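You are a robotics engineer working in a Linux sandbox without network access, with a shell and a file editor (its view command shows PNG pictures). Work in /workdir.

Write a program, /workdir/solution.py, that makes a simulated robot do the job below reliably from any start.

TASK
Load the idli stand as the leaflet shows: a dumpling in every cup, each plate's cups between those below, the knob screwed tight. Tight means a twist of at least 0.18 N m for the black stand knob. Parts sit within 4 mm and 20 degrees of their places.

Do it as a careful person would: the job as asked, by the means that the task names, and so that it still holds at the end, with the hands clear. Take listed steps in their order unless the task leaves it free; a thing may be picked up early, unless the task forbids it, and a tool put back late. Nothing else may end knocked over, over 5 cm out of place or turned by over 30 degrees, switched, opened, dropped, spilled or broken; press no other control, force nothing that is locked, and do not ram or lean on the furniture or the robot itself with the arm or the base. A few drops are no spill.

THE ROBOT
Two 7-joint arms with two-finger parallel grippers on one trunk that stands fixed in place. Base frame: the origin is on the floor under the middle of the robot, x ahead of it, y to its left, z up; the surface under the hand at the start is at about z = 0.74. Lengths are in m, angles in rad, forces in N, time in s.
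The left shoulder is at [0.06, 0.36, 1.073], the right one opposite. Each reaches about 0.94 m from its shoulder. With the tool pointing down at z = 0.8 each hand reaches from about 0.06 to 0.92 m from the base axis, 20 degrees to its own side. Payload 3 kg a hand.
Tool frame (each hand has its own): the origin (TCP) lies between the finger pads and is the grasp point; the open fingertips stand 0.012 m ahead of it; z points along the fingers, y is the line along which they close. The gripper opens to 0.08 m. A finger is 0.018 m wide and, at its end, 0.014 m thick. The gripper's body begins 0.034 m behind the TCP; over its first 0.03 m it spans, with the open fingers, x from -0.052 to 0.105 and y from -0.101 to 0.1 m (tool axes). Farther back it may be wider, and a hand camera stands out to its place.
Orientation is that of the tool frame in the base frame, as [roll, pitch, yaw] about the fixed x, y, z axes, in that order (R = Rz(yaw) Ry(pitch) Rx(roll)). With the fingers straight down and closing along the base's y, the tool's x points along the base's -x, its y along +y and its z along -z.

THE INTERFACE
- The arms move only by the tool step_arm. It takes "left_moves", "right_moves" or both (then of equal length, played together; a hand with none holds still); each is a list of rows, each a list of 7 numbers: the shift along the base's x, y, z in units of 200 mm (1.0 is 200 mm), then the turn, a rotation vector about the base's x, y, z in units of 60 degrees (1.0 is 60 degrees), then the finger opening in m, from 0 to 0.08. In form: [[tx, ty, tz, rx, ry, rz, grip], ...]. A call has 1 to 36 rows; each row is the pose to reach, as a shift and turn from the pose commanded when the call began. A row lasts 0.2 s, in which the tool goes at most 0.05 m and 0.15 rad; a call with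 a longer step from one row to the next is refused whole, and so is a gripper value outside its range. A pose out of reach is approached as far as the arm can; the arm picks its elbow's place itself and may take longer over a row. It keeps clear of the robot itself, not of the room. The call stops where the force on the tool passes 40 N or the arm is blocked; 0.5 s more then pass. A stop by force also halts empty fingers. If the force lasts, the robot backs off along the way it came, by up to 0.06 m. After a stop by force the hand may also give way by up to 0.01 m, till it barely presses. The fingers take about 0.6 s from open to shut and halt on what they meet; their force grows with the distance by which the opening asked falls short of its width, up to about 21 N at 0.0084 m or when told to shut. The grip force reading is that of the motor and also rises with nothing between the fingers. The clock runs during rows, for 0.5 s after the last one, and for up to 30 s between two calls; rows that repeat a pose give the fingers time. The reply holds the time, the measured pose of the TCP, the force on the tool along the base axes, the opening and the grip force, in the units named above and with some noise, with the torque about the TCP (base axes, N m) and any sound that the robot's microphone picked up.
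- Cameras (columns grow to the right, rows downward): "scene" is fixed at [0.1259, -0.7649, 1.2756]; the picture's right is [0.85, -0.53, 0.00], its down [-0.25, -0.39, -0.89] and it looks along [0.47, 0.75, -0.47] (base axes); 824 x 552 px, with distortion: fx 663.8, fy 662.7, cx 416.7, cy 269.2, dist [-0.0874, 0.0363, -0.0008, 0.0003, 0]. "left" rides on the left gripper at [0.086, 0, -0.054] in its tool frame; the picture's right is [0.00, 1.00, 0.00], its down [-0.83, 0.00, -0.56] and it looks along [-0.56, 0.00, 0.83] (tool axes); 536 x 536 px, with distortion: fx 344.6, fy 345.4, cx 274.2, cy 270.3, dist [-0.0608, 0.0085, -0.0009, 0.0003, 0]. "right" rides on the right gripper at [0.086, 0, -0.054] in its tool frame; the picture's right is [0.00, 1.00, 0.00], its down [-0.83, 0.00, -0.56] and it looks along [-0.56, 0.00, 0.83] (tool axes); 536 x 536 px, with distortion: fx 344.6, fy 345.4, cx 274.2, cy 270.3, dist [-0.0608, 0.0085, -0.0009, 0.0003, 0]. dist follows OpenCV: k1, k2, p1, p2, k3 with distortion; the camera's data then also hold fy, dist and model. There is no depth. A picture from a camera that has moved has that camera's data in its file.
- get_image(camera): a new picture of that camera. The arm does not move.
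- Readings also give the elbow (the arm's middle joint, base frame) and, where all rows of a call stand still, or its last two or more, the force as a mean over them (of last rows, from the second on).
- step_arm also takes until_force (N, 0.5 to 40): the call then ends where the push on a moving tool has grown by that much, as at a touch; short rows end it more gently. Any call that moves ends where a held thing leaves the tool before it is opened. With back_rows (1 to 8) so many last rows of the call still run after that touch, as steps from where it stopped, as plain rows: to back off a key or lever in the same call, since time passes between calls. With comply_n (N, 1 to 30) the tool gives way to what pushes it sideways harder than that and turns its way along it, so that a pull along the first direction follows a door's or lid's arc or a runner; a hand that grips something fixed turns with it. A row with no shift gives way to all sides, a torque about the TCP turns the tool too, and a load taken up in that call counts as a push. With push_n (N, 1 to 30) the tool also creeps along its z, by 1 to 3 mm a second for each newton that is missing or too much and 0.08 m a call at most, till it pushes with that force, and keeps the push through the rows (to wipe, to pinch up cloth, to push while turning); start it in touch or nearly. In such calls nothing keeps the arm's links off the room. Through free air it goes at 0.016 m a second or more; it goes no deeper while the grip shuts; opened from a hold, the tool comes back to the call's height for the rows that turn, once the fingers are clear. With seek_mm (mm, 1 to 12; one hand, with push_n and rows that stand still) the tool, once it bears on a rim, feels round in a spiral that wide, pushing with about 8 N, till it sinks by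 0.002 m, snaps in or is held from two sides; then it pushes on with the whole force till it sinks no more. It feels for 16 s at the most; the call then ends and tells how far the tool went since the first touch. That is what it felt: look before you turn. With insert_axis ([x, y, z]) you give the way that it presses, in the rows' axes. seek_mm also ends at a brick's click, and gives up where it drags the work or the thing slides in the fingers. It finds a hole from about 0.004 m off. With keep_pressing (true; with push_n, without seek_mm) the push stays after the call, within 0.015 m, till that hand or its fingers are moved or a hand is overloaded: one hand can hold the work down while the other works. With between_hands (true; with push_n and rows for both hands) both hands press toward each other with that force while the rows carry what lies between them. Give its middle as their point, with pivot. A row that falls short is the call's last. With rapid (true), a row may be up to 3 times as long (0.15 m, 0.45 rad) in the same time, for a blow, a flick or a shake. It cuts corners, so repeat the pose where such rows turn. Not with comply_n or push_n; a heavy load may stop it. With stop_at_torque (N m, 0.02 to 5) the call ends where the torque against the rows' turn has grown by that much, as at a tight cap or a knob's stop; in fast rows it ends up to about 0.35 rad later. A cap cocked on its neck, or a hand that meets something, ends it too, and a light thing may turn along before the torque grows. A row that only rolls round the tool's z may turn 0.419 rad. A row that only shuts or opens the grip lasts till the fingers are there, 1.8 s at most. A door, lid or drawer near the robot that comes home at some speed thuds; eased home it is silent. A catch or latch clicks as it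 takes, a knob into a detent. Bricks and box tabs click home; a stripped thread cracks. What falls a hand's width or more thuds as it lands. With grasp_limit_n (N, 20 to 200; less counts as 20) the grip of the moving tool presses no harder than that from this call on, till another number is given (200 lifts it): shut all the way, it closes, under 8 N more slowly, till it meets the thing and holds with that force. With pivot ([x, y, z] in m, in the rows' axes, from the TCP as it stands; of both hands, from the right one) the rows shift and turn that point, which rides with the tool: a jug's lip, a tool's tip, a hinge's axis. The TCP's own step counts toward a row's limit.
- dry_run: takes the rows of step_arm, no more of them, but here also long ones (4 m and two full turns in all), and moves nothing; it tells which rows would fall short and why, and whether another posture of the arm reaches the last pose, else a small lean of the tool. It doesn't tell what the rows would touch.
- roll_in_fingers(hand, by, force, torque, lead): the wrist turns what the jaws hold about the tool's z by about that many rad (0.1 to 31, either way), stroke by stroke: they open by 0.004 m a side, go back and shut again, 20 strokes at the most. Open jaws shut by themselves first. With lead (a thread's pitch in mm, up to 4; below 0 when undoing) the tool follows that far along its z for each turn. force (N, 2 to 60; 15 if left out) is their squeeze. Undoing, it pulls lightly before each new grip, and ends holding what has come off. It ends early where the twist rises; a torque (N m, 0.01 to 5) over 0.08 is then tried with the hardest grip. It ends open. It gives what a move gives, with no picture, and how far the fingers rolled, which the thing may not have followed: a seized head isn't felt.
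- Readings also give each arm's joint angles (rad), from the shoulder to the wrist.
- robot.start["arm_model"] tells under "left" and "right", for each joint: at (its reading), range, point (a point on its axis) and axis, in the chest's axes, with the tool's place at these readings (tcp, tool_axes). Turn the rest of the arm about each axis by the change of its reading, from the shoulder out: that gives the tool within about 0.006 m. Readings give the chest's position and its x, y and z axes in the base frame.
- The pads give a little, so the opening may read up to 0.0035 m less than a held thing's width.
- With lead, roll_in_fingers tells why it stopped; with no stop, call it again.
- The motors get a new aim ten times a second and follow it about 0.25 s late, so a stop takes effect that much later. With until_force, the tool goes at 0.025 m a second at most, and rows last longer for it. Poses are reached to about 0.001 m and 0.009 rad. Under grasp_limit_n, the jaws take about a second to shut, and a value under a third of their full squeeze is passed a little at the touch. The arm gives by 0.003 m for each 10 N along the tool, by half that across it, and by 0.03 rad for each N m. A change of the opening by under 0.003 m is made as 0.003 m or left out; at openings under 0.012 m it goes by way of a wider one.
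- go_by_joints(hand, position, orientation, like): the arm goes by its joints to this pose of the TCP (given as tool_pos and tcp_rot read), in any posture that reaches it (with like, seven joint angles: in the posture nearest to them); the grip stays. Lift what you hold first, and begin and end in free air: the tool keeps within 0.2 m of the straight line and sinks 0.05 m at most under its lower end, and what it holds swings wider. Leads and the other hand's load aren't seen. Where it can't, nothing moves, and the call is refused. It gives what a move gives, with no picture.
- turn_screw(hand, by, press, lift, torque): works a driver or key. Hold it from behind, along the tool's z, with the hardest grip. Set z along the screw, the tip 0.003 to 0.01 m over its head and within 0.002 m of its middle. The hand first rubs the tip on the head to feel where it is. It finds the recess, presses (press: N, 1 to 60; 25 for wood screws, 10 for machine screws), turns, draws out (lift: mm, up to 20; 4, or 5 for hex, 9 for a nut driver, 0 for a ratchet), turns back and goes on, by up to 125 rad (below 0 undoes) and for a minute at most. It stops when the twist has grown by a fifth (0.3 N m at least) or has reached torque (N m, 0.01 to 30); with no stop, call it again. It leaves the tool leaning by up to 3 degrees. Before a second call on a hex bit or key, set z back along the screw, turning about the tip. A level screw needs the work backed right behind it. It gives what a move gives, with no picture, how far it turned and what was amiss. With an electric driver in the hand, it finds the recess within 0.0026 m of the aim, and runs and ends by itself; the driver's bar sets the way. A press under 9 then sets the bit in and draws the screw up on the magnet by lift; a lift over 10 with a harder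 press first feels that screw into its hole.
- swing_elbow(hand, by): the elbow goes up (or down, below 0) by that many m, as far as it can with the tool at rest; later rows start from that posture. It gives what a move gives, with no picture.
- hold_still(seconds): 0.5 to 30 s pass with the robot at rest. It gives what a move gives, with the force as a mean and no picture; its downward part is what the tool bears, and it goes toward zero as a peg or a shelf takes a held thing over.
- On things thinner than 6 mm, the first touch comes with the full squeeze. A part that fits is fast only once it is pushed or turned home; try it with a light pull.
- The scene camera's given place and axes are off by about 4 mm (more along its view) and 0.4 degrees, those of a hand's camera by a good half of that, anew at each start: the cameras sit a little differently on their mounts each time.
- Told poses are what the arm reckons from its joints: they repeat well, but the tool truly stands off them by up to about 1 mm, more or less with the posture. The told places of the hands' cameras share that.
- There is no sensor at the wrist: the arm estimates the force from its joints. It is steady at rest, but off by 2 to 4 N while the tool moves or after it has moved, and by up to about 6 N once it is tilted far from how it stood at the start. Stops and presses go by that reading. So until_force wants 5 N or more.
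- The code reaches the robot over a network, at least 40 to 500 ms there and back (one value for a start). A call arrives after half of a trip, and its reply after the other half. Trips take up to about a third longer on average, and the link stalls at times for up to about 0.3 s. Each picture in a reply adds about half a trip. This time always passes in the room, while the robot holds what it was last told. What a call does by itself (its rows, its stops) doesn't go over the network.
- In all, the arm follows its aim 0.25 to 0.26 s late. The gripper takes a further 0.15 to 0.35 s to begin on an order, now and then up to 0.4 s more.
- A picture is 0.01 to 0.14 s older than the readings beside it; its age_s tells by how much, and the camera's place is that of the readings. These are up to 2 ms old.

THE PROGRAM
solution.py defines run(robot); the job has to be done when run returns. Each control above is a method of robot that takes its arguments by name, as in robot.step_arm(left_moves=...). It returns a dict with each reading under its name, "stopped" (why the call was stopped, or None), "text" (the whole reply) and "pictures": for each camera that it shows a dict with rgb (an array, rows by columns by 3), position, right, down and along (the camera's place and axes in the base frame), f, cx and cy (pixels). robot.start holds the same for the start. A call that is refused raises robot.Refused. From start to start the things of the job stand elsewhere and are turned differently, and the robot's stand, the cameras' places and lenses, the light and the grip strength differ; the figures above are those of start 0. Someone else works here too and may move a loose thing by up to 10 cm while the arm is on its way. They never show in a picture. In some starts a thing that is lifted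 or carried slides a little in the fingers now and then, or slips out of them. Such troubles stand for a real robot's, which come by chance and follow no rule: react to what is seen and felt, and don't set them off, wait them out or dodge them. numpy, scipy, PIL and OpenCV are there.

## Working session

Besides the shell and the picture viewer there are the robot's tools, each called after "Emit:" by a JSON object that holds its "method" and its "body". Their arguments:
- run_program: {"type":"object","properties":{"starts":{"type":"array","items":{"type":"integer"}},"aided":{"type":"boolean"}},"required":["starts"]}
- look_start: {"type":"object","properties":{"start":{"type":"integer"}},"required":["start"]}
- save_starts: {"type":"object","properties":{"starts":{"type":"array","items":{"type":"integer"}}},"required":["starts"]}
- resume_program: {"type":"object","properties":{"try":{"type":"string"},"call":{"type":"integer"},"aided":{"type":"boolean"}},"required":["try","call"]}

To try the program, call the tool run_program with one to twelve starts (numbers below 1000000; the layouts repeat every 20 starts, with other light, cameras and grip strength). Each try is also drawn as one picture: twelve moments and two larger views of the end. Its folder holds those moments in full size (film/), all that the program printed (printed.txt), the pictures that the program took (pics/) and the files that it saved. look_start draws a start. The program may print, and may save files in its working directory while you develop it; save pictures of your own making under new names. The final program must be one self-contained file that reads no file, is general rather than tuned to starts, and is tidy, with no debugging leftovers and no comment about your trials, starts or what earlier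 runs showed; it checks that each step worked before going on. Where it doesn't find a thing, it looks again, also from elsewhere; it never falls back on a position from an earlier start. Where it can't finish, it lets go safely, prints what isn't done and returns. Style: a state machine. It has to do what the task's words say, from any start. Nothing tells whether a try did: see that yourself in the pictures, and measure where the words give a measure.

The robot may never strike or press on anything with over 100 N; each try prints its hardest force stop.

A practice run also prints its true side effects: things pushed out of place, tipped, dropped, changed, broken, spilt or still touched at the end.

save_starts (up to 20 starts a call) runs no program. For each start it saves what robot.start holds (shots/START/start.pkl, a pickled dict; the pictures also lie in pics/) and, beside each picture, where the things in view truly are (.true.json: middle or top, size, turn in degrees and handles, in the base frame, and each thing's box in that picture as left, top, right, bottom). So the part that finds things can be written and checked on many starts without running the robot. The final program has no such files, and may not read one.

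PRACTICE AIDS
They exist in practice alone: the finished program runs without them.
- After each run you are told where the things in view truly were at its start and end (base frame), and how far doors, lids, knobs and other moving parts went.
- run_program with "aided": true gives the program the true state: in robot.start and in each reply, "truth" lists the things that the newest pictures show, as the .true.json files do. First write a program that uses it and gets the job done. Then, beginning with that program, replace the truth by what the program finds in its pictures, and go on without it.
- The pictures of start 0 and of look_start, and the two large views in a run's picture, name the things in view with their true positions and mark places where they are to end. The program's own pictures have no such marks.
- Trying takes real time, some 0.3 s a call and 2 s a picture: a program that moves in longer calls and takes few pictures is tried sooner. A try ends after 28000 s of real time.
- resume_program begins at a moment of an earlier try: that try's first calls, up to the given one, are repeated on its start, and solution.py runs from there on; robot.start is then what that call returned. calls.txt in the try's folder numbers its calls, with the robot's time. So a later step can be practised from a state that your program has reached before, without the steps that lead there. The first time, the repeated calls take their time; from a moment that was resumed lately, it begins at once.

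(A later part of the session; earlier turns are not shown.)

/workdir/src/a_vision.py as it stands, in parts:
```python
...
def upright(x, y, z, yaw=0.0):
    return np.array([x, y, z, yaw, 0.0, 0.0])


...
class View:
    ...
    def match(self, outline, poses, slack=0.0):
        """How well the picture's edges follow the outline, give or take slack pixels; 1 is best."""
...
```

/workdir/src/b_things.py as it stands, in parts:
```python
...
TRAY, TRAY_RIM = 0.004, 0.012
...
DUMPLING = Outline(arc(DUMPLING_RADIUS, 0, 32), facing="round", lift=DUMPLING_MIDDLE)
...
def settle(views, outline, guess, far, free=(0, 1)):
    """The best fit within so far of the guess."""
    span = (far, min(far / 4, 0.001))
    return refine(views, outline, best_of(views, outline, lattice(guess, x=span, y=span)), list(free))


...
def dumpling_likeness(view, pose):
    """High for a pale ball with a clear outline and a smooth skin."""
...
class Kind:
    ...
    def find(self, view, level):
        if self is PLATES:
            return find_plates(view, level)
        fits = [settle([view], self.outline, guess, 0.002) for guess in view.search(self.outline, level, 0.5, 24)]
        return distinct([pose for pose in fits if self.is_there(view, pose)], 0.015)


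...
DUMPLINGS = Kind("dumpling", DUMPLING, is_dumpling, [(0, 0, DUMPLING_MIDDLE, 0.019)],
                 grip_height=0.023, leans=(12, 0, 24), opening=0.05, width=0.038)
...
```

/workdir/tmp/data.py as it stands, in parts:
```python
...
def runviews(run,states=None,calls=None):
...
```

```bash
cd /workdir && cat src/c_arm.py src/d_scene.py
```

```text
from b_things import *

# A hand pose is (x, y, z, yaw, lean): the fingers point down, lean raises the
# camera's side, and the wrist then stands off toward yaw.
CAMERA, CAMERA_SIGHT = np.array([0.086, 0.0, -0.054]), np.array([-0.562, 0.0, 0.827])
CAMERA_DOWN = deg(34)
TRAVEL = ROD_TOP + 0.055


def attitude(yaw, lean):
    return Rotation.from_euler("yz", [lean, yaw]).as_matrix() @ np.diag([-1.0, 1.0, -1.0])


def hand_pose(point, yaw, lean, local=np.zeros(3)):
    """The pose that brings a point of the tool frame to a point of the room."""
    return np.r_[np.asarray(point)[:3] - attitude(yaw, lean) @ local, yaw, lean]


def at_height(pose, z):
    return np.r_[pose[:2], z, pose[3:]]


def hand_boxes(opening):
    """The hand as boxes (low corner, high corner) in the tool frame."""
    inner = opening / 2
    boxes = [((-0.023, -0.102, -0.046), (0.023, 0.102, -0.034)), ((-0.032, -0.102, -0.107), (0.032, 0.102, -0.046)),
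             ((-0.055, -0.03, -0.085), (-0.03, 0.03, -0.042)), ((0.03, -0.006, -0.1), (0.075, 0.006, -0.062)),
             ((0.07, -0.02, -0.087), (0.112, 0.02, -0.046))]
    boxes += [((-x, -y, -0.25), (x, y, -0.107)) for x, y in ((0.046, 0.018), (0.018, 0.046), (0.036, 0.036))]
    for half, thick, back, front in ((0.009, 0.015, -0.012, 0.012), (0.011, 0.028, -0.034, -0.012)):
        boxes += [((-half, inner, back), (half, inner + thick, front)),
                  ((-half, -inner - thick, back), (half, -inner, front))]
    return np.array(boxes)


class Trouble(Exception):
    """A step did not go as planned."""


class Arm:
    def __init__(self, robot, side):
        self.robot, self.side = robot, side
        self.sign = 1 if side == "left" else -1
        self.shoulder = np.add(robot.start["chest position"], robot.start["arm_model"][side]["point"][0])
        self.mount = np.zeros(6)
        self.table = 0.74
        self.opening = 0.08
        self.read(robot.start)
        self.aim = self.pos, self.axes

    def read(self, reply):
        self.reply = reply
        self.pos = np.array(reply[self.side + "_tool_pos"], float)
        self.axes = Rotation.from_euler("xyz", reply[self.side + "_tcp_rot"]).as_matrix()
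        self.gap = reply[self.side + "_finger_gap"]

    @property
    def pose(self):
        """The pose last commanded, with the yaw inside the wrist's range."""
        pos, axes = self.aim
        middle = -self.sign * deg(65)
        yaw = middle + wrap(np.arctan2(-axes[0, 1], axes[1, 1]) - middle)
        return np.r_[pos, yaw, np.arctan2(axes[2, 0], -axes[2, 2])]

    def point(self, local):
        return self.pos + self.axes @ local

    def play(self, poses, **guard):
        pos, axes = self.aim
        rows = [[*(pose[:3] - pos) / 0.2, *Rotation.from_matrix(attitude(*pose[3:]) @ axes.T).as_rotvec() / deg(60),
                 self.opening] for pose in poses]
        self.read(self.robot.step_arm(**{self.side + "_moves": np.array(rows).tolist()}, **guard))
        self.aim = poses[-1][:3], attitude(*poses[-1][3:])
        stopped = self.reply["stopped"]
        if not stopped and np.linalg.norm(self.pos - self.aim[0]) > 0.01:
            stopped = "the pose was not reached"
        if stopped:
            self.aim = self.pos, self.axes
        return stopped

    def try_move(self, *poses, step=0.045, **guard):
        """Goes through the poses in straight legs; tells why it stopped, if it did."""
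        path, here = [], self.pose
        for pose in poses:
            leg = pose - here
            count = int(max(np.linalg.norm(leg[:3]) / step, np.linalg.norm(leg[3:]) / 0.125)) + 1
            path += [here] * bool(path) + list(np.linspace(here, pose, count + 1)[1:])
            here = pose
        for first in range(0, len(path), 24):
            stopped = self.play(path[first:first + 24], **guard)
            if stopped:
                return stopped
        return None

    def move(self, *poses, **options):
        stopped = self.try_move(*poses, **options)
        if stopped:
            raise Trouble(f"the {self.side} arm stopped: {stopped}")

    def feel_down(self, pose):
        """Lowers the hand gently; tells whether it got there without meeting anything."""
        for _ in range(2):
            stopped = self.try_move(pose, step=0.006, until_force=7)
            if not stopped or self.pos[2] < pose[2] + 0.002:
                return True
            if self.reply[self.side + "_contact_force"][2] > 3:
                break
        return False

    def rise(self):
        if self.pose[2] < self.table + TRAVEL - 0.001:
            self.move(at_height(self.pose, self.table + TRAVEL))

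    def travel(self, pose):
        """Up to the height that clears the rod, across, and down to the pose."""
        height = self.table + TRAVEL
        self.rise()
        self.move(*[at_height(pose, height)] * bool(pose[2] < height - 0.001), pose)

    def set_fingers(self, opening, rows=1):
        self.opening = opening
        self.play([self.pose] * rows)

    def steer(self, local, point):
        """The pose that takes a point of the tool to the given point, going by where it is now."""
        return self.pose + np.r_[point - self.point(local), 0, 0]

    def look(self):
        picture = self.robot.get_image(camera=self.side)["pictures"][self.side]
        return View(picture, self.pos, self.axes, self.gap, self.mount)

    def posture(self, pose):
        """With the elbow up: the wrist's place, the arm's stretch, and the wrist's twist, bend and roll."""
        axes = attitude(*pose[3:])
        tool, flange = axes[:, 2], pose[:3] - 0.207 * axes[:, 2]
        bearing = np.arctan2(*(flange - self.shoulder)[1::-1])
        outward = straight = unit(heading(bearing) - (heading(bearing) @ tool) * tool)
        for _ in range(4):
            wrist = flange - 0.088 * outward
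            stretch, way = np.linalg.norm(wrist - self.shoulder), unit(wrist - self.shoulder)
            dip = np.arccos(np.clip((stretch ** 2 + 0.393 ** 2 - 0.327 ** 2) / (0.786 * stretch), -1, 1)) + deg(12)
            forearm = np.cos(dip) * way - np.sin(dip) * unit(UP - way[2] * way)
            if pose[4] > deg(1):
                outward = unit(forearm - (forearm @ tool) * tool)
        roll = np.arctan2(-outward @ axes[:, 1], -outward @ axes[:, 0])
        roll = pose[3] - bearing + wrap(roll - pose[3] + bearing)
        twist = np.arccos(np.clip(outward @ straight, -1, 1))
        return wrist, stretch, twist, np.arccos(forearm @ tool), self.sign * roll

    def strain(self, *poses):
        """How awkward the poses are for the arm; infinite if one is out of its range."""
        worst = 0.0
        for pose in poses:
            _, stretch, twist, bend, roll = self.posture(pose)
            if not (0.22 < stretch < 0.705 and twist < 1.4 and -3.4 < roll < 1.85):
                return np.inf
            worst = max(worst, max(stretch - 0.64, 0) / 0.04 + max(0.4 - bend, 0) / 0.3 + max(twist - 0.8, 0) / 0.3
                        + max(abs(roll + 0.78) - 2.0, 0) / 0.4 + 0.1 * abs(roll))
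        return worst

    def yaws(self):
        return self.sign * deg(np.arange(-230, 101, 5))

    def peer(self, point, distance, lean, yaws=None):
        """The easiest pose from which the camera looks at a point."""
        poses = [hand_pose(point, yaw, lean, CAMERA + distance * CAMERA_SIGHT)
                 for yaw in (self.yaws() if yaws is None else yaws)]
        now = self.pose[3]
        return min(poses, key=lambda pose: self.strain(pose) + 0.2 * abs(pose[3] - now))

    def park(self):
        self.opening = 0.08
        self.rise()
        self.move(np.array([*(self.shoulder[:2] + (0.33, self.sign * 0.12)), self.table + 0.36, 0.0, 0.0]))
from c_arm import *

PLATE_COUNT = 4
KINDS = (PLATES, SPACERS, DUMPLINGS, KNOBS)


def balls_at(kind, pose):
    return kind.balls + np.r_[pose[:3], 0]


class Scene:
    """What is known of the table: the loose parts, the stand and what is on it."""

    def __init__(self):
        self.loose = {kind: [] for kind in KINDS}
        self.tray_spots = np.zeros((0, 3))
        self.back = None
        self.stand = None
        self.plates = self.spacers = 0
        self.top_yaw = 0.0
        self.filled = [False] * 3

    def seat(self, tier):
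        """The height of a plate's foot on the stand."""
        return self.stand[2] + FIRST_SEAT + tier * TIER

    def top_plate(self):
        return upright(*self.stand[:2], self.seat(self.plates - 1), self.top_yaw)

    def cup(self, index):
        """Where a dumpling stands in a cup of the top plate."""
        return upright(*self.top_plate()[:3] + CUP_CIRCLE * heading(self.top_yaw + index * CUP_TURN) + CUP_FLOOR * UP)

    def behind_stand(self, view, pose):
        """Whether the stand or its load is in the line of sight to a place."""
        if self.stand is None:
            return False
        line = np.linspace(pose[:3] + 0.02 * UP, view.eye, 100)
        radius, top = (PLATE_RADIUS, self.seat(self.plates) - 0.004) if self.plates else (STAND_RADIUS, pose[2] + 0.025)
        return bool(np.any((apart(line, self.stand) < radius) & (line[:, 2] < top)))

    def in_bounds(self, pose):
        return 0.2 < pose[0] < (self.back or 0.85) and abs(pose[1]) < 0.75

    def note(self, view, table):
        """Brings the loose parts up to date with a picture."""
        for kind in KINDS:
            found = [pose for pose in kind.find(view, table + TRAY)
                     if self.in_bounds(pose) and not self.behind_stand(view, pose)]
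            if kind is PLATES:
                found = [pose for pose in found if self.stand is None or apart(pose, self.stand) > 0.05]
            else:
                found = [self.grounded(view, kind, pose, table) for pose in found]
            unseen = [pose for pose in self.loose[kind] if self.behind_stand(view, pose)
                      or not view.shows(kind.outline.placed(pose, view.eye)[0][0]).all()]
            self.loose[kind] = distinct(found + unseen, 0.9 * max(kind.width, 0.12 * (kind is PLATES)))
        for kind in KINDS[1:]:
            self.loose[kind] = [pose for pose in self.loose[kind]
                                if all(apart(pose, plate) > PLATE_RADIUS - 0.01 for plate in self.loose[PLATES])]

    @staticmethod
    def grounded(view, kind, pose, table):
        """The pose on the tray or, if no tray or leaf is seen round the part, on the table."""
        around = ring_colours(view, pose, kind.width / 2 + 0.007, 0.0)
        coloured = is_red(around) | (around[:, 1] > 1.2 * around[:, ::2].max(1))
        if len(around) < 6 or coloured.mean() > 0.35:
            return pose
        return settle([view], kind.outline, pose - upright(0, 0, TRAY), 0.005)

    def note_trays(self, view, table):
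        spots = lattice(upright(*view.eye[:2].round(2), table + TRAY_RIM), x=(0.25, 0.005), y=(0.25, 0.005))[:, :3]
        red = spots[view.shows(spots)][is_red(view.colours(spots))]
        self.tray_spots = np.vstack([self.tray_spots, red])

    def set_back(self):
        """The hands keep in front of a slope that rises from just behind the farthest part."""
        plates = max(pose[0] for pose in self.loose[PLATES]) + 0.1
        for kind in KINDS[1:]:
            self.loose[kind] = [pose for pose in self.loose[kind] if pose[0] < plates]
        self.back = max([plates] + [pose[0] + 0.05 for pose in self.loose[DUMPLINGS]])

    def nearest(self, kind, point, within):
        pose = min(self.loose[kind], key=lambda pose: apart(pose, point), default=None)
        return pose if pose is not None and apart(pose, point) < within else None

    def forget(self, kind, point):
        self.loose[kind] = [pose for pose in self.loose[kind] if apart(pose, point) > kind.width / 2]

    def obstacles(self, skip=None):
        """Everything as balls (x, y, z, radius), but for the loose part at skip."""
        balls = [balls_at(kind, pose) for kind in KINDS for pose in self.loose[kind]
                 if skip is None or apart(pose, skip) > 0.008]
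        x, y, table = self.stand[:3]
        balls += [disc(STAND_RADIUS, 0.004, 0.006) + (x, y, table, 0),
                  [(x, y, table + z, 0.003) for z in np.arange(ROD_TOP, 0, -0.004)]]
        for tier in range(self.plates):
            balls.append(balls_at(PLATES, upright(x, y, self.seat(tier))))
        balls += [balls_at(DUMPLINGS, self.cup(index)) for index in range(3) if self.filled[index]]
        if skip is not None and skip[2] < table + TRAY / 2:
            rim = self.tray_spots[apart(self.tray_spots, skip) < 0.06]
            balls.append(np.insert(rim - 0.002 * UP, 3, 0.002, axis=1))
        return np.vstack(balls)

    def clearance(self, arm, pose, opening, balls):
        """The least room between the hand at a pose and the balls or the slope at the back."""
        axes, boxes, wrist = attitude(*pose[3:]), hand_boxes(opening), arm.posture(pose)[0]
        balls = balls[apart(balls, pose) < 0.3]
        local = ((balls[:, :3] - pose[:3]) @ axes)[:, None]
        outside = np.maximum(np.maximum(boxes[:, 0] - local, local - boxes[:, 1]), 0)
        to_hand = np.linalg.norm(outside, axis=2).min(1)
        to_wrist = np.linalg.norm(balls[:, :3] - wrist, axis=1) - 0.075
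        slope = unit(np.array([1.0, 0.0, -0.45]))
        reach = np.maximum(boxes[:, 0] * (slope @ axes), boxes[:, 1] * (slope @ axes)).sum(1).max()
        to_back = slope @ ((self.back, 0, arm.table) - pose[:3]) - reach
        return min(np.min(np.minimum(to_hand, to_wrist) - balls[:, 3], initial=1.0), to_back)
```

```bash
cd /workdir && cat src/e_job.py
```

```text
from d_scene import *

HOVER = 0.045
ROD_VIEW = 0.115
DUMPLING_GRIP = 0.0355
TIGHT = 0.3
MOST_TROUBLES = 14


def crowding(clearance):
    return np.inf if clearance < 0.001 else max(0.014 - clearance, 0) / 0.003


class Load:
    """A part that an arm is to take, or holds."""

    def __init__(self, kind, arm, source, grasp, end_yaw):
        self.kind, self.arm, self.source, self.grasp, self.end_yaw = kind, arm, source, grasp, end_yaw
        self.local = None

    def pose(self):
        """Where the held part is now."""
        return upright(*self.arm.point(self.local), self.source[3] + self.arm.pose[3] - self.grasp[3])


class Job:
    """The state machine: each state is a method that returns the next one."""

    def __init__(self, robot):
        self.robot = robot
        self.arms = [Arm(robot, "left"), Arm(robot, "right")]
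        self.scene = Scene()
        self.uncalibrated = list(self.arms)
        self.load = None
        self.placed = None
        self.knob_tight = False
        self.troubles = 0

    def run(self):
        state = self.start
        while state:
            try:
                state = state()
            except (Trouble, self.robot.Refused) as trouble:
                print(f"{state.__name__}: {trouble}")
                self.troubles += 1
                if state == self.finish:
                    return
                state = self.recover if self.troubles < MOST_TROUBLES else self.finish

    # Looking

    def use(self, arm):
        """Gives the table to this arm."""
        if arm is not self.arm:
            self.arm.park()
            self.arm = arm
        if self.scene.stand is not None:
            self.scene.stand[2] = arm.table

    def look_from(self, pose):
        self.arm.travel(pose)
        return self.arm.look()

    def overviews(self):
        """Pictures from above that cover this arm's side of the table."""
        arm = self.arm
        for x, y in ((0.48, 0.42), (0.63, 0.42), (0.63, 0.12), (0.48, 0.12)):
            yield self.look_from(arm.peer((x, arm.sign * y, arm.table), 0.4, deg(24), arm.sign * deg([0, 15, 30])))

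    def sight_stand(self, view, wide=True):
        """Finds the stand, by its top plate once it has one. Gives that plate's or the stand's pose."""
        scene, table = self.scene, self.arm.table
        if scene.plates:
            guesses = [scene.top_plate(), *(view.search(RIM, scene.top_plate()[2], 0.45, 3) if wide else ())]
            fits = (fit_plate(view, guess) for guess in guesses)
            pose = next((fit for fit in fits if is_plate(view, fit) and abs(fit[2] - guesses[0][2]) < 0.007), None)
        else:
            fits = [settle([view], BASE, guess, 0.004) for guess in view.search(FOOT, table, 0.45, 8)]
            fits = [fit for fit in fits if scene.in_bounds(fit) and view.match(BASE, fit)[0] > 0.55]
            pose = max(fits, key=lambda fit: view.match(BASE, fit)[0], default=None)
        if pose is not None:
            scene.stand = upright(*pose[:2], table)
            if scene.plates:
                scene.top_yaw += wrap(pose[3] - scene.top_yaw, CUP_TURN)
        return pose

    def stand_view(self, distance=0.29):
        """A slanted picture of the stand in which the rod falls between two cups."""
        scene, arm = self.scene, self.arm
        yaws = [yaw for yaw in arm.yaws() if abs(wrap(yaw - scene.top_yaw, CUP_TURN)) > deg(48)]
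        point = np.r_[scene.stand[:2], scene.seat(max(scene.plates - 1, 0)) + PLATE_FACE]
        return self.look_from(arm.peer(point, distance, deg(14), yaws))

    def sight_rod(self, view, far):
        """Fits the rod's tip near where the stand is thought to be; tells how well it shows."""
        poses = lattice(self.scene.stand, x=(far, 0.0004), y=(far, 0.0004))
        scores = np.minimum(view.match(TIP, poses), view.match(SHAFT, poses)) + view.match(ROD, poses)
        return refine([view], ROD, poses[scores.argmax()], [0, 1]), scores.max() / 2

    def sight_load(self, view):
        """Measures how a plate or spacer sits in the fingers."""
        load, arm = self.load, self.arm
        guess = load.pose()
        near = lattice(guess - upright(0, 0, 0.005), x=(0.002, 0.0005), y=(0.002, 0.0005), z=(0.008, 0.001))
        free = [0, 1, 2, 3, 4, 5] if load.kind is PLATES else [0, 1, 2]
        pose = refine([view], load.kind.outline, best_of([view], load.kind.outline, near), free)
        score = view.match(load.kind.outline, pose)[0]
        self.log("load", load.kind.name, (pose - guess)[:3] @ attitude(arm.pose[3], 0) * 1e3, np.degrees(pose - guess)[3:], score)
        if score > 0.45:
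            load.local = (pose[:3] - arm.pos) @ arm.axes

    # Planning

    def wanted(self):
        """The kind of part that the leaflet calls for next."""
        scene = self.scene
        if scene.plates == scene.spacers:
            return PLATES
        if not all(scene.filled):
            return DUMPLINGS
        return SPACERS if scene.plates < PLATE_COUNT else KNOBS

    def rod_route(self, yaw, lean):
        """The poses from which to see the rod and to go down it."""
        stand = self.scene.stand
        over = hand_pose(stand[:3] + TRAVEL * UP, yaw, lean)
        view = over + np.r_[(ROD_VIEW if lean > deg(20) else 0.04) * heading(yaw), 0, 0]
        return view, over, at_height(over, self.scene.seat(self.scene.spacers) + 0.04)

    def cup_plan(self, arm):
        """The cost, cup and hand pose of the easiest way to fill a cup."""
        scene, options = self.scene, []
        balls = scene.obstacles()
        balls = balls[balls[:, 2] > scene.top_plate()[2] + 0.008]
        for index in (index for index in range(3) if not scene.filled[index]):
            for lean in deg([12, 0, 22]):
                for yaw in arm.yaws():
                    pose = hand_pose(scene.cup(index)[:3] + 0.0265 * UP, yaw, lean)
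                    strain = arm.strain(pose, at_height(pose, arm.table + TRAVEL))
                    if np.isfinite(strain):
                        options.append((strain + crowding(scene.clearance(arm, pose, 0.048, balls)), index, pose))
        return min(options, key=lambda option: option[0], default=(np.inf, None, None))

    def grasp_plan(self, kind, arm, source):
        """The cost and the plan of the easiest way for an arm to bring a part to the rod."""
        scene, balls, options = self.scene, self.scene.obstacles(skip=source), []
        for rank, lean in enumerate(kind.leans):
            at_rod = {}
            if kind is not DUMPLINGS:
                at_rod = {yaw: arm.strain(*self.rod_route(yaw, lean)) for yaw in arm.yaws()}
            for yaw in arm.yaws():
                grasp = hand_pose(source[:3] + kind.grip_height * UP, yaw, lean)
                cost = arm.strain(grasp, at_height(grasp, arm.table + TRAVEL))
                if not np.isfinite(cost):
                    continue
                cost += crowding(scene.clearance(arm, grasp, kind.opening, balls))
                if kind is PLATES:
                    turn = wrap(scene.plates * CUP_TURN / 2 - source[3], CUP_TURN)
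                    ends = [yaw + turn + n * CUP_TURN for n in (-1, 0, 1)]
                    ends = {end: arm.strain(*self.rod_route(end, lean)) for end in ends}
                else:
                    ends = at_rod or {yaw: 0.0}
                end = min(ends, key=lambda end: ends[end] + 0.15 * abs(end - yaw))
                cost += ends[end] + 0.15 * abs(end - yaw) + (0.3 if kind is DUMPLINGS else 5.0) * rank
                options.append((cost, Load(kind, arm, source, grasp, end)))
        return min(options, key=lambda option: option[0], default=(np.inf, None))

    def choose(self, kind):
        """The part to take next: spacers that the growing stack would hem in come first."""
        scene = self.scene

        def side(pose):
            return self.arms[0 if pose[1] > scene.stand[1] else 1]

        def order(pose):
            hemmed_in = kind is not PLATES and apart(pose, scene.stand) < 0.13
            return not hemmed_in, not hemmed_in and side(pose) is not self.arm, apart(pose, scene.stand)

        options = []
        for pose in sorted(scene.loose[kind], key=order):
            between = abs(pose[1] - scene.stand[1]) < 0.15
            plans = [self.grasp_plan(kind, arm, pose) for arm in (self.arms if between else [side(pose)])]
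            options.append(min(plans, key=lambda plan: plan[0] + 0.5 * (plan[1] is None or plan[1].arm is not self.arm)))
            if options[-1][0] < (np.inf if not order(pose)[0] else 3.0):
                return options[-1][1]
        cost, load = min(options, key=lambda option: option[0], default=(np.inf, None))
        if not np.isfinite(cost):
            raise Trouble(f"no {kind.name} is seen where it can be gripped")
        return load

    # States

    def start(self):
        self.arms[1].park()
        return self.calibrate

    def calibrate(self):
        """Finds how an arm's camera sits, and the table's height, from views of a plate."""
        self.use(self.uncalibrated[0])
        arm = self.arm
        plates = next(filter(None, (find_plates(view, arm.table + TRAY) for view in self.overviews())), None)
        if not plates:
            raise Trouble("no plate is seen")
        plate = min(plates, key=lambda pose: apart(pose, arm.shoulder))
        views, poses = [], []
        for distance, yaw, lean in ((0.28, 0, 34), (0.19, 50, 34), (0.19, -90, 34), (0.19, -20, 34), (0.2, -20, 5)):
            arm.move(arm.peer(plate[:3] + PLATE_FACE * UP, distance, deg(lean), [arm.sign * deg(yaw)]))
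            views.append(arm.look())
            plate = min(find_plates(views[-1], plate[2]), key=lambda pose: apart(pose, plate), default=None)
            if plate is None:
                raise Trouble("the plate is no longer in sight")
            poses.append(plate)
        mount, plate, misfit = calibrate(views, poses)
        self.log("calib", arm.side, mount * 1e3, plate[2], misfit)
        if misfit > 1.2:
            raise Trouble("the views of the plate disagree")
        arm.mount, arm.table = mount, plate[2] - TRAY
        self.uncalibrated.pop(0)
        return self.calibrate if self.uncalibrated else self.survey

    def survey(self):
        """Maps the whole table."""
        scene, stand_seen = self.scene, False
        scene.tray_spots = scene.tray_spots[:0]
        for arm in sorted(self.arms, key=lambda arm: arm is not self.arm):
            self.use(arm)
            for view in self.overviews():
                stand_seen = stand_seen or self.sight_stand(view) is not None
                scene.note(view, arm.table)
                scene.note_trays(view, arm.table)
        if not stand_seen:
            raise Trouble("the stand is not seen")
        if scene.back is None:
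            scene.set_back()
        self.log("survey", {k.name: len(v) for k, v in scene.loose.items()}, scene.stand[:3], scene.back)
        return self.inspect

    def inspect(self):
        """Checks the last step on the stand itself."""
        scene = self.scene
        placed, self.placed = self.placed, None
        if placed is PLATES:
            scene.plates += 1
            scene.filled = [False] * 3
        view = self.stand_view()
        pose = self.sight_stand(view)
        if pose is None:
            raise Trouble("the stand is not as expected")
        if scene.plates:
            likeness = [max(dumpling_likeness(view, settle([view], DUMPLING, scene.cup(index), 0.004)), 0) for index in range(3)]
            spacer = upright(*scene.stand[:2], scene.top_plate()[2] + HUB_TOP)
            collar = view.match(COLLAR, lattice(spacer, x=(0.001, 0.0005), y=(0.001, 0.0005), z=(0.002, 0.001))).max()
            self.log("inspect", placed and placed.name, (pose[2] - scene.top_plate()[2]) * 1e3, np.degrees(scene.top_yaw), view.match(PLATE, pose), view.match(HOLES, pose), np.array(likeness), collar)
            if placed is SPACERS:
                scene.spacers += 1
        scene.note(view, self.arm.table)
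        return self.approach

    def approach(self):
        """Goes over the next part and looks at it again from close by."""
        scene, kind = self.scene, self.wanted()
        load = self.choose(kind)
        self.use(load.arm)
        self.arm.opening = kind.opening
        view = self.look_from(at_height(load.grasp, load.grasp[2] + HOVER))
        scene.note(view, self.arm.table)
        seen = scene.nearest(kind, load.source, 0.008)
        self.log("approach", kind.name, load.arm.side, load.source[:4], np.degrees(load.grasp[3:]), np.degrees(load.end_yaw), None if seen is None else (seen - load.source)[:4] * 1e3)
        if seen is None or not kind.is_there(view, seen):
            scene.forget(kind, load.source)
            raise Trouble(f"the {kind.name} is not where it was")
        if kind is PLATES:
            load.end_yaw -= wrap(seen[3] - load.source[3], CUP_TURN)
        load.source, load.grasp = seen, hand_pose(seen[:3] + kind.grip_height * UP, *load.grasp[3:])
        self.load = load
        return self.grip

    def grip(self):
        load, arm, kind = self.load, self.arm, self.load.kind
        arm.move(at_height(load.grasp, load.grasp[2] + 0.026))
        if not arm.feel_down(load.grasp):
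            raise Trouble(f"the fingers met something on the way down to the {kind.name}")
        if kind is DUMPLINGS:
            self.close_gently()
        else:
            arm.set_fingers(0.0)
            arm.set_fingers(0.0, 2)
        self.log("grip", arm.gap, (arm.pos - load.grasp[:3]) * 1e3)
        if not kind.width - 0.0045 < arm.gap < kind.width + 0.002:
            raise Trouble(f"the fingers did not close on the {kind.name}")
        load.local = (load.source[:3] - arm.pos) @ arm.axes * (1, 0, 1)
        self.scene.forget(kind, load.source)
        arm.move(at_height(arm.pose, arm.pose[2] + 0.02), at_height(arm.pose, arm.table + TRAVEL), step=0.03)
        return self.fill_cup if kind is DUMPLINGS else self.sight

    def close_gently(self):
        """Brings the fingers just inside a dumpling's width and waits until they rest there."""
        arm, last = self.arm, None
        for _ in range(6):
            arm.set_fingers(DUMPLING_GRIP, 2)
            if last is not None and abs(arm.gap - last) < 0.0005 and abs(arm.gap - DUMPLING_GRIP) < 0.0012:
                return
            last = arm.gap

    def fill_cup(self):
        load, arm, scene = self.load, self.arm, self.scene
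        cost, index, pose = self.cup_plan(arm)
        if not np.isfinite(cost):
            raise Trouble("no cup can be reached")
        view = self.look_from(at_height(pose, arm.table + TRAVEL))
        held = load.pose()
        self.log("held", dumpling_likeness(view, settle([view], DUMPLING, held, 0.003)), arm.gap)
        view.hide(DUMPLING.placed(held, view.eye)[0][0])
        before = scene.cup(index)
        if self.sight_stand(view) is None:
            raise Trouble("the top plate is not seen")
        self.log("cup", index, cost, np.degrees(pose[3:]), (scene.cup(index) - before)[:3] * 1e3)
        if apart(scene.cup(index), before) > 0.004:
            return self.fill_cup
        pose[:2] = (scene.cup(index)[:3] - attitude(*pose[3:]) @ load.local)[:2]
        arm.move(at_height(pose, arm.pose[2]), at_height(pose, pose[2] + 0.02))
        if not arm.feel_down(pose) and arm.pos[2] > pose[2] + 0.008:
            raise Trouble("the hand met something over the cup")
        scene.filled[index] = True
        return self.release

    def sight(self):
        """Looks at the rod past the held part."""
        load, arm, scene = self.load, self.arm, self.scene
        view = self.look_from(self.rod_route(load.end_yaw, load.grasp[4])[0])
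        if load.kind is not KNOBS:
            self.sight_load(view)
        before = scene.stand
        if load.kind is PLATES:
            view.hide(load.pose()[:3] + arc(PLATE_RADIUS + 0.002, PLATE_FACE, 48)[:, :3])
            rod, score = self.sight_rod(view, 0.005)
        else:
            if self.sight_stand(view) is None:
                raise Trouble("the top plate is not seen")
            rod, score = self.sight_rod(view, 0.002)
        self.log("rod", (scene.stand - before)[:2] * 1e3, (rod - scene.stand)[:2] * 1e3, score, view.match(TIP, rod), view.match(SHAFT, rod))
        scene.stand = rod
        return self.screw if load.kind is KNOBS else self.thread

    def poke(self, mouth, tip):
        """Lowers a bore's mouth onto the rod's tip; tells whether the rod went in."""
        arm = self.arm
        for height in (0.007, 0.003):
            arm.move(arm.steer(mouth, tip + height * UP))
        miss = arm.point(mouth) - tip
        arm.feel_down(arm.steer(mouth, tip - 0.01 * UP))
        self.log("poke", miss * 1e3, (arm.point(mouth) - tip) * 1e3, arm.reply["stopped"], arm.reply[arm.side + "_contact_force"])
        return arm.point(mouth)[2] < tip[2] - 0.006

    def thread(self):
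        """Slips a plate or spacer over the rod and takes it down as far as the hand can go."""
        load, arm, scene = self.load, self.arm, self.scene
        lean = load.grasp[4]
        mouth = load.local + (HUB_FOOT if load.kind is PLATES else 0.0) * attitude(0, lean)[2]
        tip = scene.stand[:3] + ROD_TOP * UP
        arm.move(hand_pose(np.r_[tip[:2], arm.point(mouth)[2]], load.end_yaw, lean, mouth))
        for offset in [np.zeros(3), *(0.002 * heading(deg(np.arange(0, 360, 60))))]:
            if self.poke(mouth, tip + offset):
                break
            arm.move(at_height(arm.pose, arm.pose[2] + 0.006))
        else:
            raise Trouble(f"the {load.kind.name} does not go onto the rod")
        seat = scene.seat(scene.plates) if load.kind is PLATES else scene.seat(scene.plates - 1) + HUB_TOP
        lowest = tip[2] - (0.093 if lean > deg(20) else 0.03)
        pose = at_height(arm.pose, max(arm.pose[2] + seat + 0.0015 - load.pose()[2], lowest))
        ok = arm.feel_down(pose)
        self.log("down", ok, (arm.pos - pose[:3]) * 1e3, arm.reply["stopped"], arm.reply[arm.side + "_contact_force"])
        if load.kind is PLATES:
            scene.top_yaw = load.pose()[3]
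        return self.release

    def release(self):
        arm, kind = self.arm, self.load.kind
        arm.set_fingers(kind.width + 0.01)
        arm.set_fingers(arm.opening, 2)
        self.load, self.placed = None, kind
        arm.move(at_height(arm.pose, arm.pose[2] + 0.015), at_height(arm.pose, arm.table + TRAVEL), step=0.035)
        arm.opening = 0.08
        return self.inspect

    def screw(self):
        return None

    def recover(self):
        if self.load is not None and self.load.local is not None:
            return None
        self.load = None
        self.arm.rise()
        self.arm.opening = 0.08
        return self.calibrate if self.uncalibrated else self.survey

    def finish(self):
        return None


def run(robot):
    Job(robot).run()
```

```bash
cd /workdir && cat src/dev.py build.py tmp/data.py tmp/show.py; ls; ls tries 2>/dev/null | tail
```

```text
import pickle, time, traceback, base64, zlib
LOG=[]; VIEWS=[]; CALLS=[0]; STATE=['']; SNAPS={}
def fmt(x):
    if isinstance(x,np.ndarray): return '['+' '.join(f'{v:.3g}' if abs(v)>=0.01 else '0' for v in x.ravel())+']'
    if isinstance(x,(float,np.floating)): return f'{x:.4g}'
    return str(x)
def _log(self,*a): LOG.append(f'{CALLS[0]:4d} '+' '.join(fmt(x) for x in a))
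Job.log=_log
class Spy:
    def __init__(s,robot): s.r=robot; s.start=robot.start; s.Refused=robot.Refused
    def __getattr__(s,n):
        def call(**k):
            r=getattr(s.r,n)(**k); CALLS[0]+=1
            t=r.get('text','')
            if r.get('stopped') or 'heard' in t: LOG.append(f"{CALLS[0]:4d}   ! {STATE[0]} {n} {r.get('stopped')} {[l for l in t.splitlines() if 'heard' in l]}")
            return r
        return call
_look=Arm.look
def look(self):
    v=_look(self)
    VIEWS.append(dict(call=CALLS[0],state=STATE[0],side=self.side,pic={k:x for k,x in v.picture.items() if k!='rgb'},pos=self.pos,rot=self.axes,gap=self.gap,mount=self.mount,table=self.table,scene=snap(JOB[0])))
    return v
Arm.look=look
JOB=[None]
def snap(j):
    s=dict(j.scene.__dict__); s['loose']={k.name:list(v) for k,v in s['loose'].items()}; s.pop('tray_spots'); s['filled']=list(s['filled'])
    l=None if j.load is None else {**j.load.__dict__,'kind':j.load.kind.name,'arm':j.load.arm.side}
    return pickle.loads(pickle.dumps(dict(scene=s,load=l,arm=j.arm.side,placed=j.placed and j.placed.name,arms=[dict(mount=a.mount,table=a.table,opening=a.opening,shoulder=a.shoulder,aim=a.aim) for a in j.arms])))
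def traced(name):
    f=getattr(Job,name)
    def g(self):
        STATE[0]=name; SNAPS[CALLS[0],name]=snap(self)
        try: return f(self)
        except Trouble as t: LOG.append(f'{CALLS[0]:4d} TROUBLE {name}: {t}'); raise
    g.__name__=name; setattr(Job,name,g)
def restore(robot,blob,calls):
    d=pickle.loads(zlib.decompress(base64.b64decode(blob))); K={k.name:k for k in KINDS}
    robot.start.setdefault('chest position',[0,0,1.073]); robot.start.setdefault('arm_model',{s:{'point':[[0.06,y,0]]} for s,y in(('left',.36),('right',-.36))})
    j=Job(robot); A={a.side:a for a in j.arms}
    for a,x in zip(j.arms,d['arms']): a.__dict__.update(x)
    j.scene.__dict__.update(d['scene']); j.scene.loose={K[k]:v for k,v in d['scene']['loose'].items()}
    j.arm=A[d['arm']]; j.placed=K.get(d['placed']); j.uncalibrated=[]
    if d['load']:
        l=d['load']; j.load=Load(K[l['kind']],A[l['arm']],l['source'],l['grasp'],l['end_yaw']); j.load.__dict__.update({k:v for k,v in l.items() if k not in('kind','arm')})
    CALLS[0]=calls
    return j
RESUME=None
def run(robot):
    import inspect
    src={n for n,f in vars(Job).items() if inspect.isfunction(f) and f.__code__.co_argcount==1 and n not in('log','run','wanted','overviews','close_gently','__init__') and not n.startswith('is_')}
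    for n in src: traced(n)
    spy=Spy(robot); t0=time.process_time()
    try:
        if RESUME:
            JOB[0]=j=restore(spy,RESUME[0],RESUME[1]); j.start=getattr(j,RESUME[2])
        else: JOB[0]=j=Job(spy)
        j.run()
    except Exception: LOG.append(traceback.format_exc()); print(traceback.format_exc()[-600:])
    open('log.txt','w').write('\n'.join(LOG)+f'\ncpu {time.process_time()-t0:.0f}\n'); pickle.dump(dict(views=VIEWS,snaps=SNAPS),open('dev.pkl','wb'))
"""build.py [dev [extra.py]]: joins src/ into solution.py; dev adds logging and saves the views."""
import sys,re,glob
dev=len(sys.argv)>1
out=open('/workdir/src/head.txt').read()
for f in sorted(glob.glob('/workdir/src/[a-e]_*.py')):
    s=open(f).read()
    s=re.sub(r'^from [a-e]_\w+ import \*\n\n?','\n\n',s,flags=re.M)
    if not dev: s=re.sub(r'^ *self\.log\(.*\n','',s,flags=re.M)
    out+=s
if dev:
    out+=open('/workdir/src/dev.py').read()
    for f in sys.argv[2:]: out+=open(f).read()
open('/workdir/solution.py','w').write(out)
compile(out,'solution.py','exec')
import sys,pickle,json,glob,numpy as np,cv2
sys.path.insert(0,'/workdir/src')
from scipy.spatial.transform import Rotation
def run11(s):
    return pickle.load(open(f'/workdir/runs/011_start{s}/data.pkl','rb'))
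def shots(s):
    st=pickle.load(open(f'/workdir/shots/{s}/start.pkl','rb')); T={}
    for f in glob.glob(f'/workdir/shots/{s}/**/*.true.json',recursive=True):
        J=json.load(open(f)); J=J if isinstance(J,list) else J.get('things',J)
        for t in J: T[(t['name'],tuple(t['centre']))]=t
    return [dict(tag='start',side=h,pic=st['pictures'][h],pos=np.array(st[h+'_tool_pos']),rot=Rotation.from_euler('xyz',st[h+'_tcp_rot']).as_matrix(),truth=list(T.values())) for h in('left','right')]
def old(f,side=None):
    d=pickle.load(open(f'/workdir/runs/{f}.pkl','rb')); L=d['last']
    side=side or min(('left','right'),key=lambda h:np.linalg.norm(np.array(L[h+'_tool_pos'])-d['pic']['position']))
    return dict(tag=f,side=side,pic=d['pic'],pos=np.array(L[side+'_tool_pos']),rot=Rotation.from_euler('xyz',L[side+'_tcp_rot']).as_matrix(),gap=L[side+'_finger_gap'],truth=d.get('truth'))
def tile(ims,cols,out):
    H=max(i.shape[0] for i in ims); W=max(i.shape[1] for i in ims); rows=(len(ims)+cols-1)//cols
    T=np.zeros((rows*H,cols*W,3),np.uint8)
    for k,i in enumerate(ims): T[k//cols*H:k//cols*H+i.shape[0],k%cols*W:k%cols*W+i.shape[1]]=i
    cv2.imwrite(out,T[...,::-1])
def views11(s,tags=None):
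    from a_vision import View
    M=pickle.load(open('/workdir/tmp/mounts.pkl','rb')); out=[]
    for d in run11(s):
        if tags and d['tag'] not in tags: continue
        v=View(d['pic'],d['pos'],d['rot'],0.08,M[s,d['side']][0]); v.d=d; v.table=M[s,d['side']][1]; out.append(v)
    return out
def truth11(s):
    T={}
    for d in run11(s)[5:]:
        for t in d['truth']: T[t['name'],tuple(t['centre'])]=t
    return list(T.values())
def runviews(run,states=None,calls=None):
    from a_vision import View
    run=glob.glob(f'/workdir/runs/{run}')[0] if '_' in str(run) else glob.glob(f'/workdir/runs/{int(run):03d}_*')[0]
    D=pickle.load(open(run+'/dev.pkl','rb')); fs=sorted(f for f in glob.glob(run+'/pics/*_left.png')+glob.glob(run+'/pics/*_right.png') if not f.split('/')[-1].startswith('000'))
    fs.sort(key=lambda f:int(f.split('/')[-1].split('_')[0])); fs=fs[len(fs)-len(D['views']):]
    for d,f in zip(D['views'],fs):
        if (states and d['state'] not in states) or (calls and d['call'] not in calls): continue
        pic=dict(d['pic'],rgb=cv2.imread(f)[...,::-1].copy())
        v=View(pic,d['pos'],d['rot'],d['gap'],d['mount']); v.d=d; v.table=d['table']; v.run=run; v.file=f; yield v
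def scene_of(v):
    from d_scene import Scene,KINDS
    s=Scene(); s.__dict__.update(v.d['scene']['scene']); s.loose={k:list(s.loose[k.name]) for k in KINDS}; return s
def draw(im,v,O,p,c=(255,0,0)):
    for u in v.trace(O,p)[0][0]: cv2.circle(im,(int(round(u[0])),int(round(u[1]))),0,c,-1)
from data import *
from d_scene import *
run=sys.argv[1]; calls=[int(a) for a in sys.argv[2:]]; ims=[]
for v in runviews(run,calls=calls):
    im=v.picture['rgb'].copy(); s=scene_of(v)
    for k in KINDS:
        for p in s.loose[k]: draw(im,v,RIM if k is PLATES else k.outline,p)
    if s.plates: draw(im,v,PLATE,s.top_plate(),(0,255,255))
    cv2.putText(im,f"{v.d['call']} {v.d['state']}",(5,15),0,0.5,(255,255,0),1); ims.append(im)
tile(ims,min(3,len(ims)),'/workdir/tmp/m.png')
build.py
pics
runs
shots
solution.py
src
start0
tmp
```

```bash
cd /workdir && ls runs tmp; cat runs/013_start0/log.txt | cut -c1-220; cat tmp/t14.py
```

```text
runs:
002_start1
003_start0
004_start0
005_start0
006_start0
007_start0
008_start0
009_start0
010_start0
011_start1
011_start12
011_start15
011_start3
011_start6
011_start9
012_start0
013_start0

tmp:
R.pkl
arm0.py
base.py
cam.py
data.py
m.png
m2.png
mont.py
mounts.pkl
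show.py
t1.py
t10.py
t11.py
t12.py
t13.py
t14.py
t2.py
t3.py
t4.py
t5.py
t6.py
t7.py
t8.py
t9.py
tile.py
tile0.png
tile1.png
tile2.png
tile3.png
z1.py
z2.py
  13 calib left [-1.31 0.625 0.126 2.35 -1.92 -0.677] 0.7438 0.4785
  27 calib right [1.57 -0.118 -3.08 0.247 0 -0.542] 0.7441 0.2675
  45 survey {'plate': 4, 'spacer': 3, 'dumpling': 14, 'knob': 1} [0.54 0.0626 0.74] 0.7454
  49 approach plate left [0.468 0.426 0.743 0] [35 38] 34.95 [1.88 0.218 2 0.577]
  53 grip 0.0183 [0.523 -0.393 -0.5]
  56 load plate [0.0532 0.135 -0.356] [0.178 0.0968 -0.0701] 0.6985
  56 rod [0 0] [-0.824 -1.08] 0.5363 [0.448] [0.841]
  60 poke [-0.451 0.0396 2.6] [0.0887 -0.232 -9.6] None [1.9, 0.5, -2.2]
  61 down True [0.679 -0.174 -0.26] None [1.7, -0.3, -2.1]
  66 inspect plate -0.4438 1.46 [0.617] [0.65] [0 0.0397 0] 0.1706
  68 approach dumpling left [0.521 0.23 0.744 0] [-35 12] -35 [0.78 -1.11 0 0]
  72 grip 0.0357 [0.301 -0.331 -0.46]
  75 held 0.3483 0.0357
  75 cup 2 0.932 [-85 12] [-0.0426 0.155 0]
  82 inspect dumpling -1.343 1.256 [0.71] [0.626] [0.191 0.209 0.724] 0.0782
  84 approach dumpling left [0.596 0.23 0.744 0] [-40 12] -40 [0.211 -1.15 0 0]
  88 grip 0.036 [0.446 0.0947 -0.0603]
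  91 held 0.3337 0.036
  91 cup 0 0.9172 [35 12] [-0.917 0.764 0]
  98 inspect dumpling -0.9497 1.545 [0.682] [0.632] [0.829 0 0.862] 0.2808
 101 approach dumpling left [0.672 0.23 0.744 0] [-135 12] -135 None
 101 TROUBLE approach: the dumpling is not where it was
 119 survey {'plate': 3, 'spacer': 3, 'dumpling': 13, 'knob': 1} [0.537 0.0581 0.74] 0.7454
 121 inspect None -1.097 1.354 [0.778] [0.77] [0.837 0 0.862] 0.09317
 123 approach dumpling right [0.521 -0.0899 0.744 0] [35 12] 35 [1.02 0.19 0 0]
 126   ! grip step_arm stopped in row 2 (right hand): the held thing left the tool; the commanded pose is now the measured one []
 129 grip 0.0357 [0.883 -0.419 0.0267]
 132 held 0.4825 0.0357
 132 cup 1 1.011 [155 12] [-0.647 -0.559 0]
 139 inspect dumpling -1.217 1.368 [0.85] [0.779] [0.849 0.71 0.717] 0.04334
 142 approach spacer right [0.431 -0.157 0.744 0] [-85 38] -70 [0.0932 -0.288 0 0]
 146 grip 0.0171 [-0.504 1.29 0.0267]
 149 load spacer [0.822 -0.551 -1.62] [0 0 0] 0.6314
 149 rod [0.12 0.638] [0.222 0.0347] 0.3709 [0.211] [0.737]
 153 poke [0.387 0.18 2.82] [0.088 -0.22 -10.5] None [0.2, 0.2, -1.2]
 154 down True [-0.22 0.46 -0.473] None [-1.7, 1.6, -0.2]
 159 inspect spacer -1.344 1.406 [0.762] [0.747] [0.82 0.732 0.856] 0.407
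 161 approach plate right [0.469 -0.288 0.742 0.258] [80 38] 125.2 [0.75 2.78 2.5 0.893]
 165 grip 0.0174 [-0.295 0.921 -0.537]
 168 load plate [-0.042 0.32 -0.586] [-0.728 0.535 0.284] 0.7022
 168 rod [0 0] [-0.299 -0.802] 0.6339 [0.544] [0.889]
 172 poke [-0.347 0.972 3.05] [0 -0.432 -10.2] None [-0.5, -0.1, -0.1]
 173 down True [-0.267 0.707 -0.2] None [0.3, -3.4, -1.1]
 178 inspect plate -0.8622 59.1 [0.745] [0.656] [0.173 0.0855 0.0615] 0.08922
 181 approach dumpling right [0.597 -0.0902 0.744 0] [-40 12] -40 [0.168 1.47 0 0]
 184   ! grip step_arm stopped in row 2 (right hand): the held thing left the tool; the commanded pose is now the measured one []
 185 grip 0.0357 [-0.0557 0.497 -0.0733]
 188 held 0.6586 0.0357
 188 cup 0 0.6368 [90 12] [-0.419 -0.568 0]
 195 inspect dumpling -3.925 58.26 [0.648] [0.465] [0.795 0.125 0] -0.04514
 197 approach dumpling right [0.685 -0.0954 0.744 0] [25 0] 25 [-1.03 1.76 0 0]
 202 grip 0.0354 [0 -0.0169 0.127]
 205 held 0.346 0.0354
 205 cup 2 0.5261 [-30 12] [1.38 -0.854 0]
 212 inspect dumpling -1.324 58.94 [0.785] [0.72] [0.862 0.073 0.828] 0.08655
 214 approach dumpling right [0.52 -0.16 0.744 0] [25 12] 25 [1.14 0.462 0 0]
 218 grip 0.036 [0.313 0.439 -0.0733]
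 221 held 0.46 0.036
 221 cup 1 0.8837 [145 12] [0 0.227 0]
 228 inspect dumpling -0.9583 58.92 [0.811] [0.661] [0.784 0.733 0.863] 0.04396
 230 approach spacer right [0.437 0.146 0.74 0] [125 38] 125 [-0.956 0.453 0 0]
 234 grip 0.0168 [-0.581 0.507 -0.373]
 237 load spacer [0.433 0.265 -0.357] [0 0 0] 0.8148
 237 TROUBLE sight: the top plate is not seen
cpu 100
from data import *
from d_scene import *
ims=[]
for v in runviews(sys.argv[1]):
    s=scene_of(v); o=f"{v.d['call']} {v.d['state']}"
    if s.plates and v.d['state'] in('inspect','sight','fill_cup') and not(v.d['scene']['load'] and v.d['scene']['load']['kind']=='plate'):
        g=s.top_plate(); p=fit_plate(v,g); print(o,((p-g)[:3]*1e3).round(1),np.degrees(wrap(p[3]-g[3],CUP_TURN)).round(1),v.match(PLATE,p).round(2),v.match(HOLES,p).round(2),[round(float(dumpling_likeness(v,settle([v],DUMPLING,s.cup(i),0.004))),2) for i in range(3)],s.filled)
    if v.d['state'] in('survey','approach'):
        for g in v.search(DUMPLING,v.table+TRAY,0.35,24):
            p=settle([v],DUMPLING,g,0.002); L=dumpling_likeness(v,p)
            if 0.4<L<0.75 or (L>0.75 and v.match(DUMPLING,g)<0.55):
                u=v.project(p[:3]+[0,0,0.02]); w=int(v.lens[0,0]*0.04/np.linalg.norm(v.eye-p[:3]))
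                im=cv2.resize(cv2.getRectSubPix(v.picture['rgb'],(2*w,2*w),tuple(map(float,u))),(80,80)); cv2.putText(im,f"{L*100:.0f} {v.match(DUMPLING,g)[0]*100:.0f} {v.d['call']}",(1,9),0,0.33,(0,255,255),1); ims.append((L,im))
tile([i for L,i in sorted(ims,key=lambda a:-a[0])][:120],20,'m.png')
```

View /workdir/start0/pics/000_scene.png

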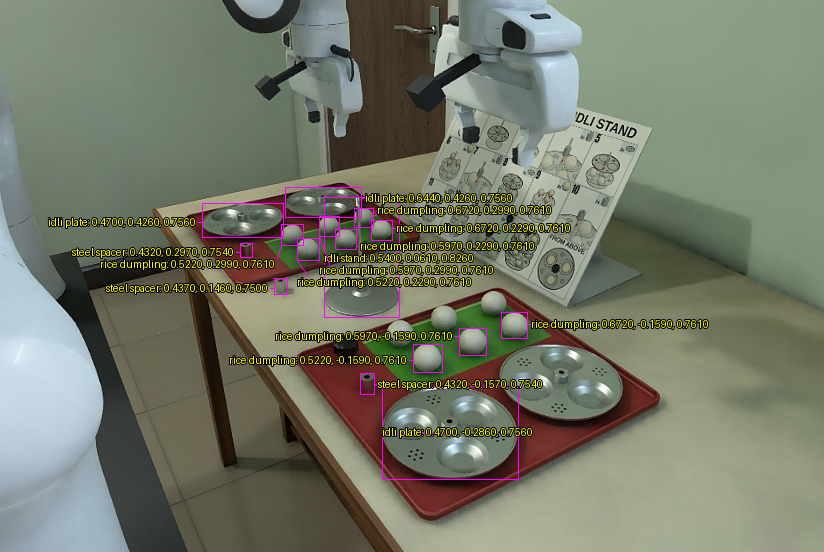

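```bash
cd /workdir/tmp && python show.py 13 101 49 142 && cat > t15.py <<'E'
from data import *
from d_scene import *
for v in runviews(13,calls=[101]):
    for k in (DUMPLINGS,):
        print([ (p[:3].round(3), round(float(dumpling_likeness(v,p)),2)) for p in k.find(v,v.table+TRAY)])
    p=settle([v],DUMPLING,upright(0.672,0.23,0.744),0.004); print(p,dumpling_likeness(v,p),v.match(DUMPLING,p))
E
python t15.py
```

```text
[(array([0.672, 0.229, 0.744]), 0.77), (array([0.596, 0.3  , 0.744]), 0.64), (array([0.671, 0.299, 0.744]), 0.66)]
[0.67145913 0.22959387 0.744      0.         0.         0.        ] 0.8105685276255428 [0.77832099]
```

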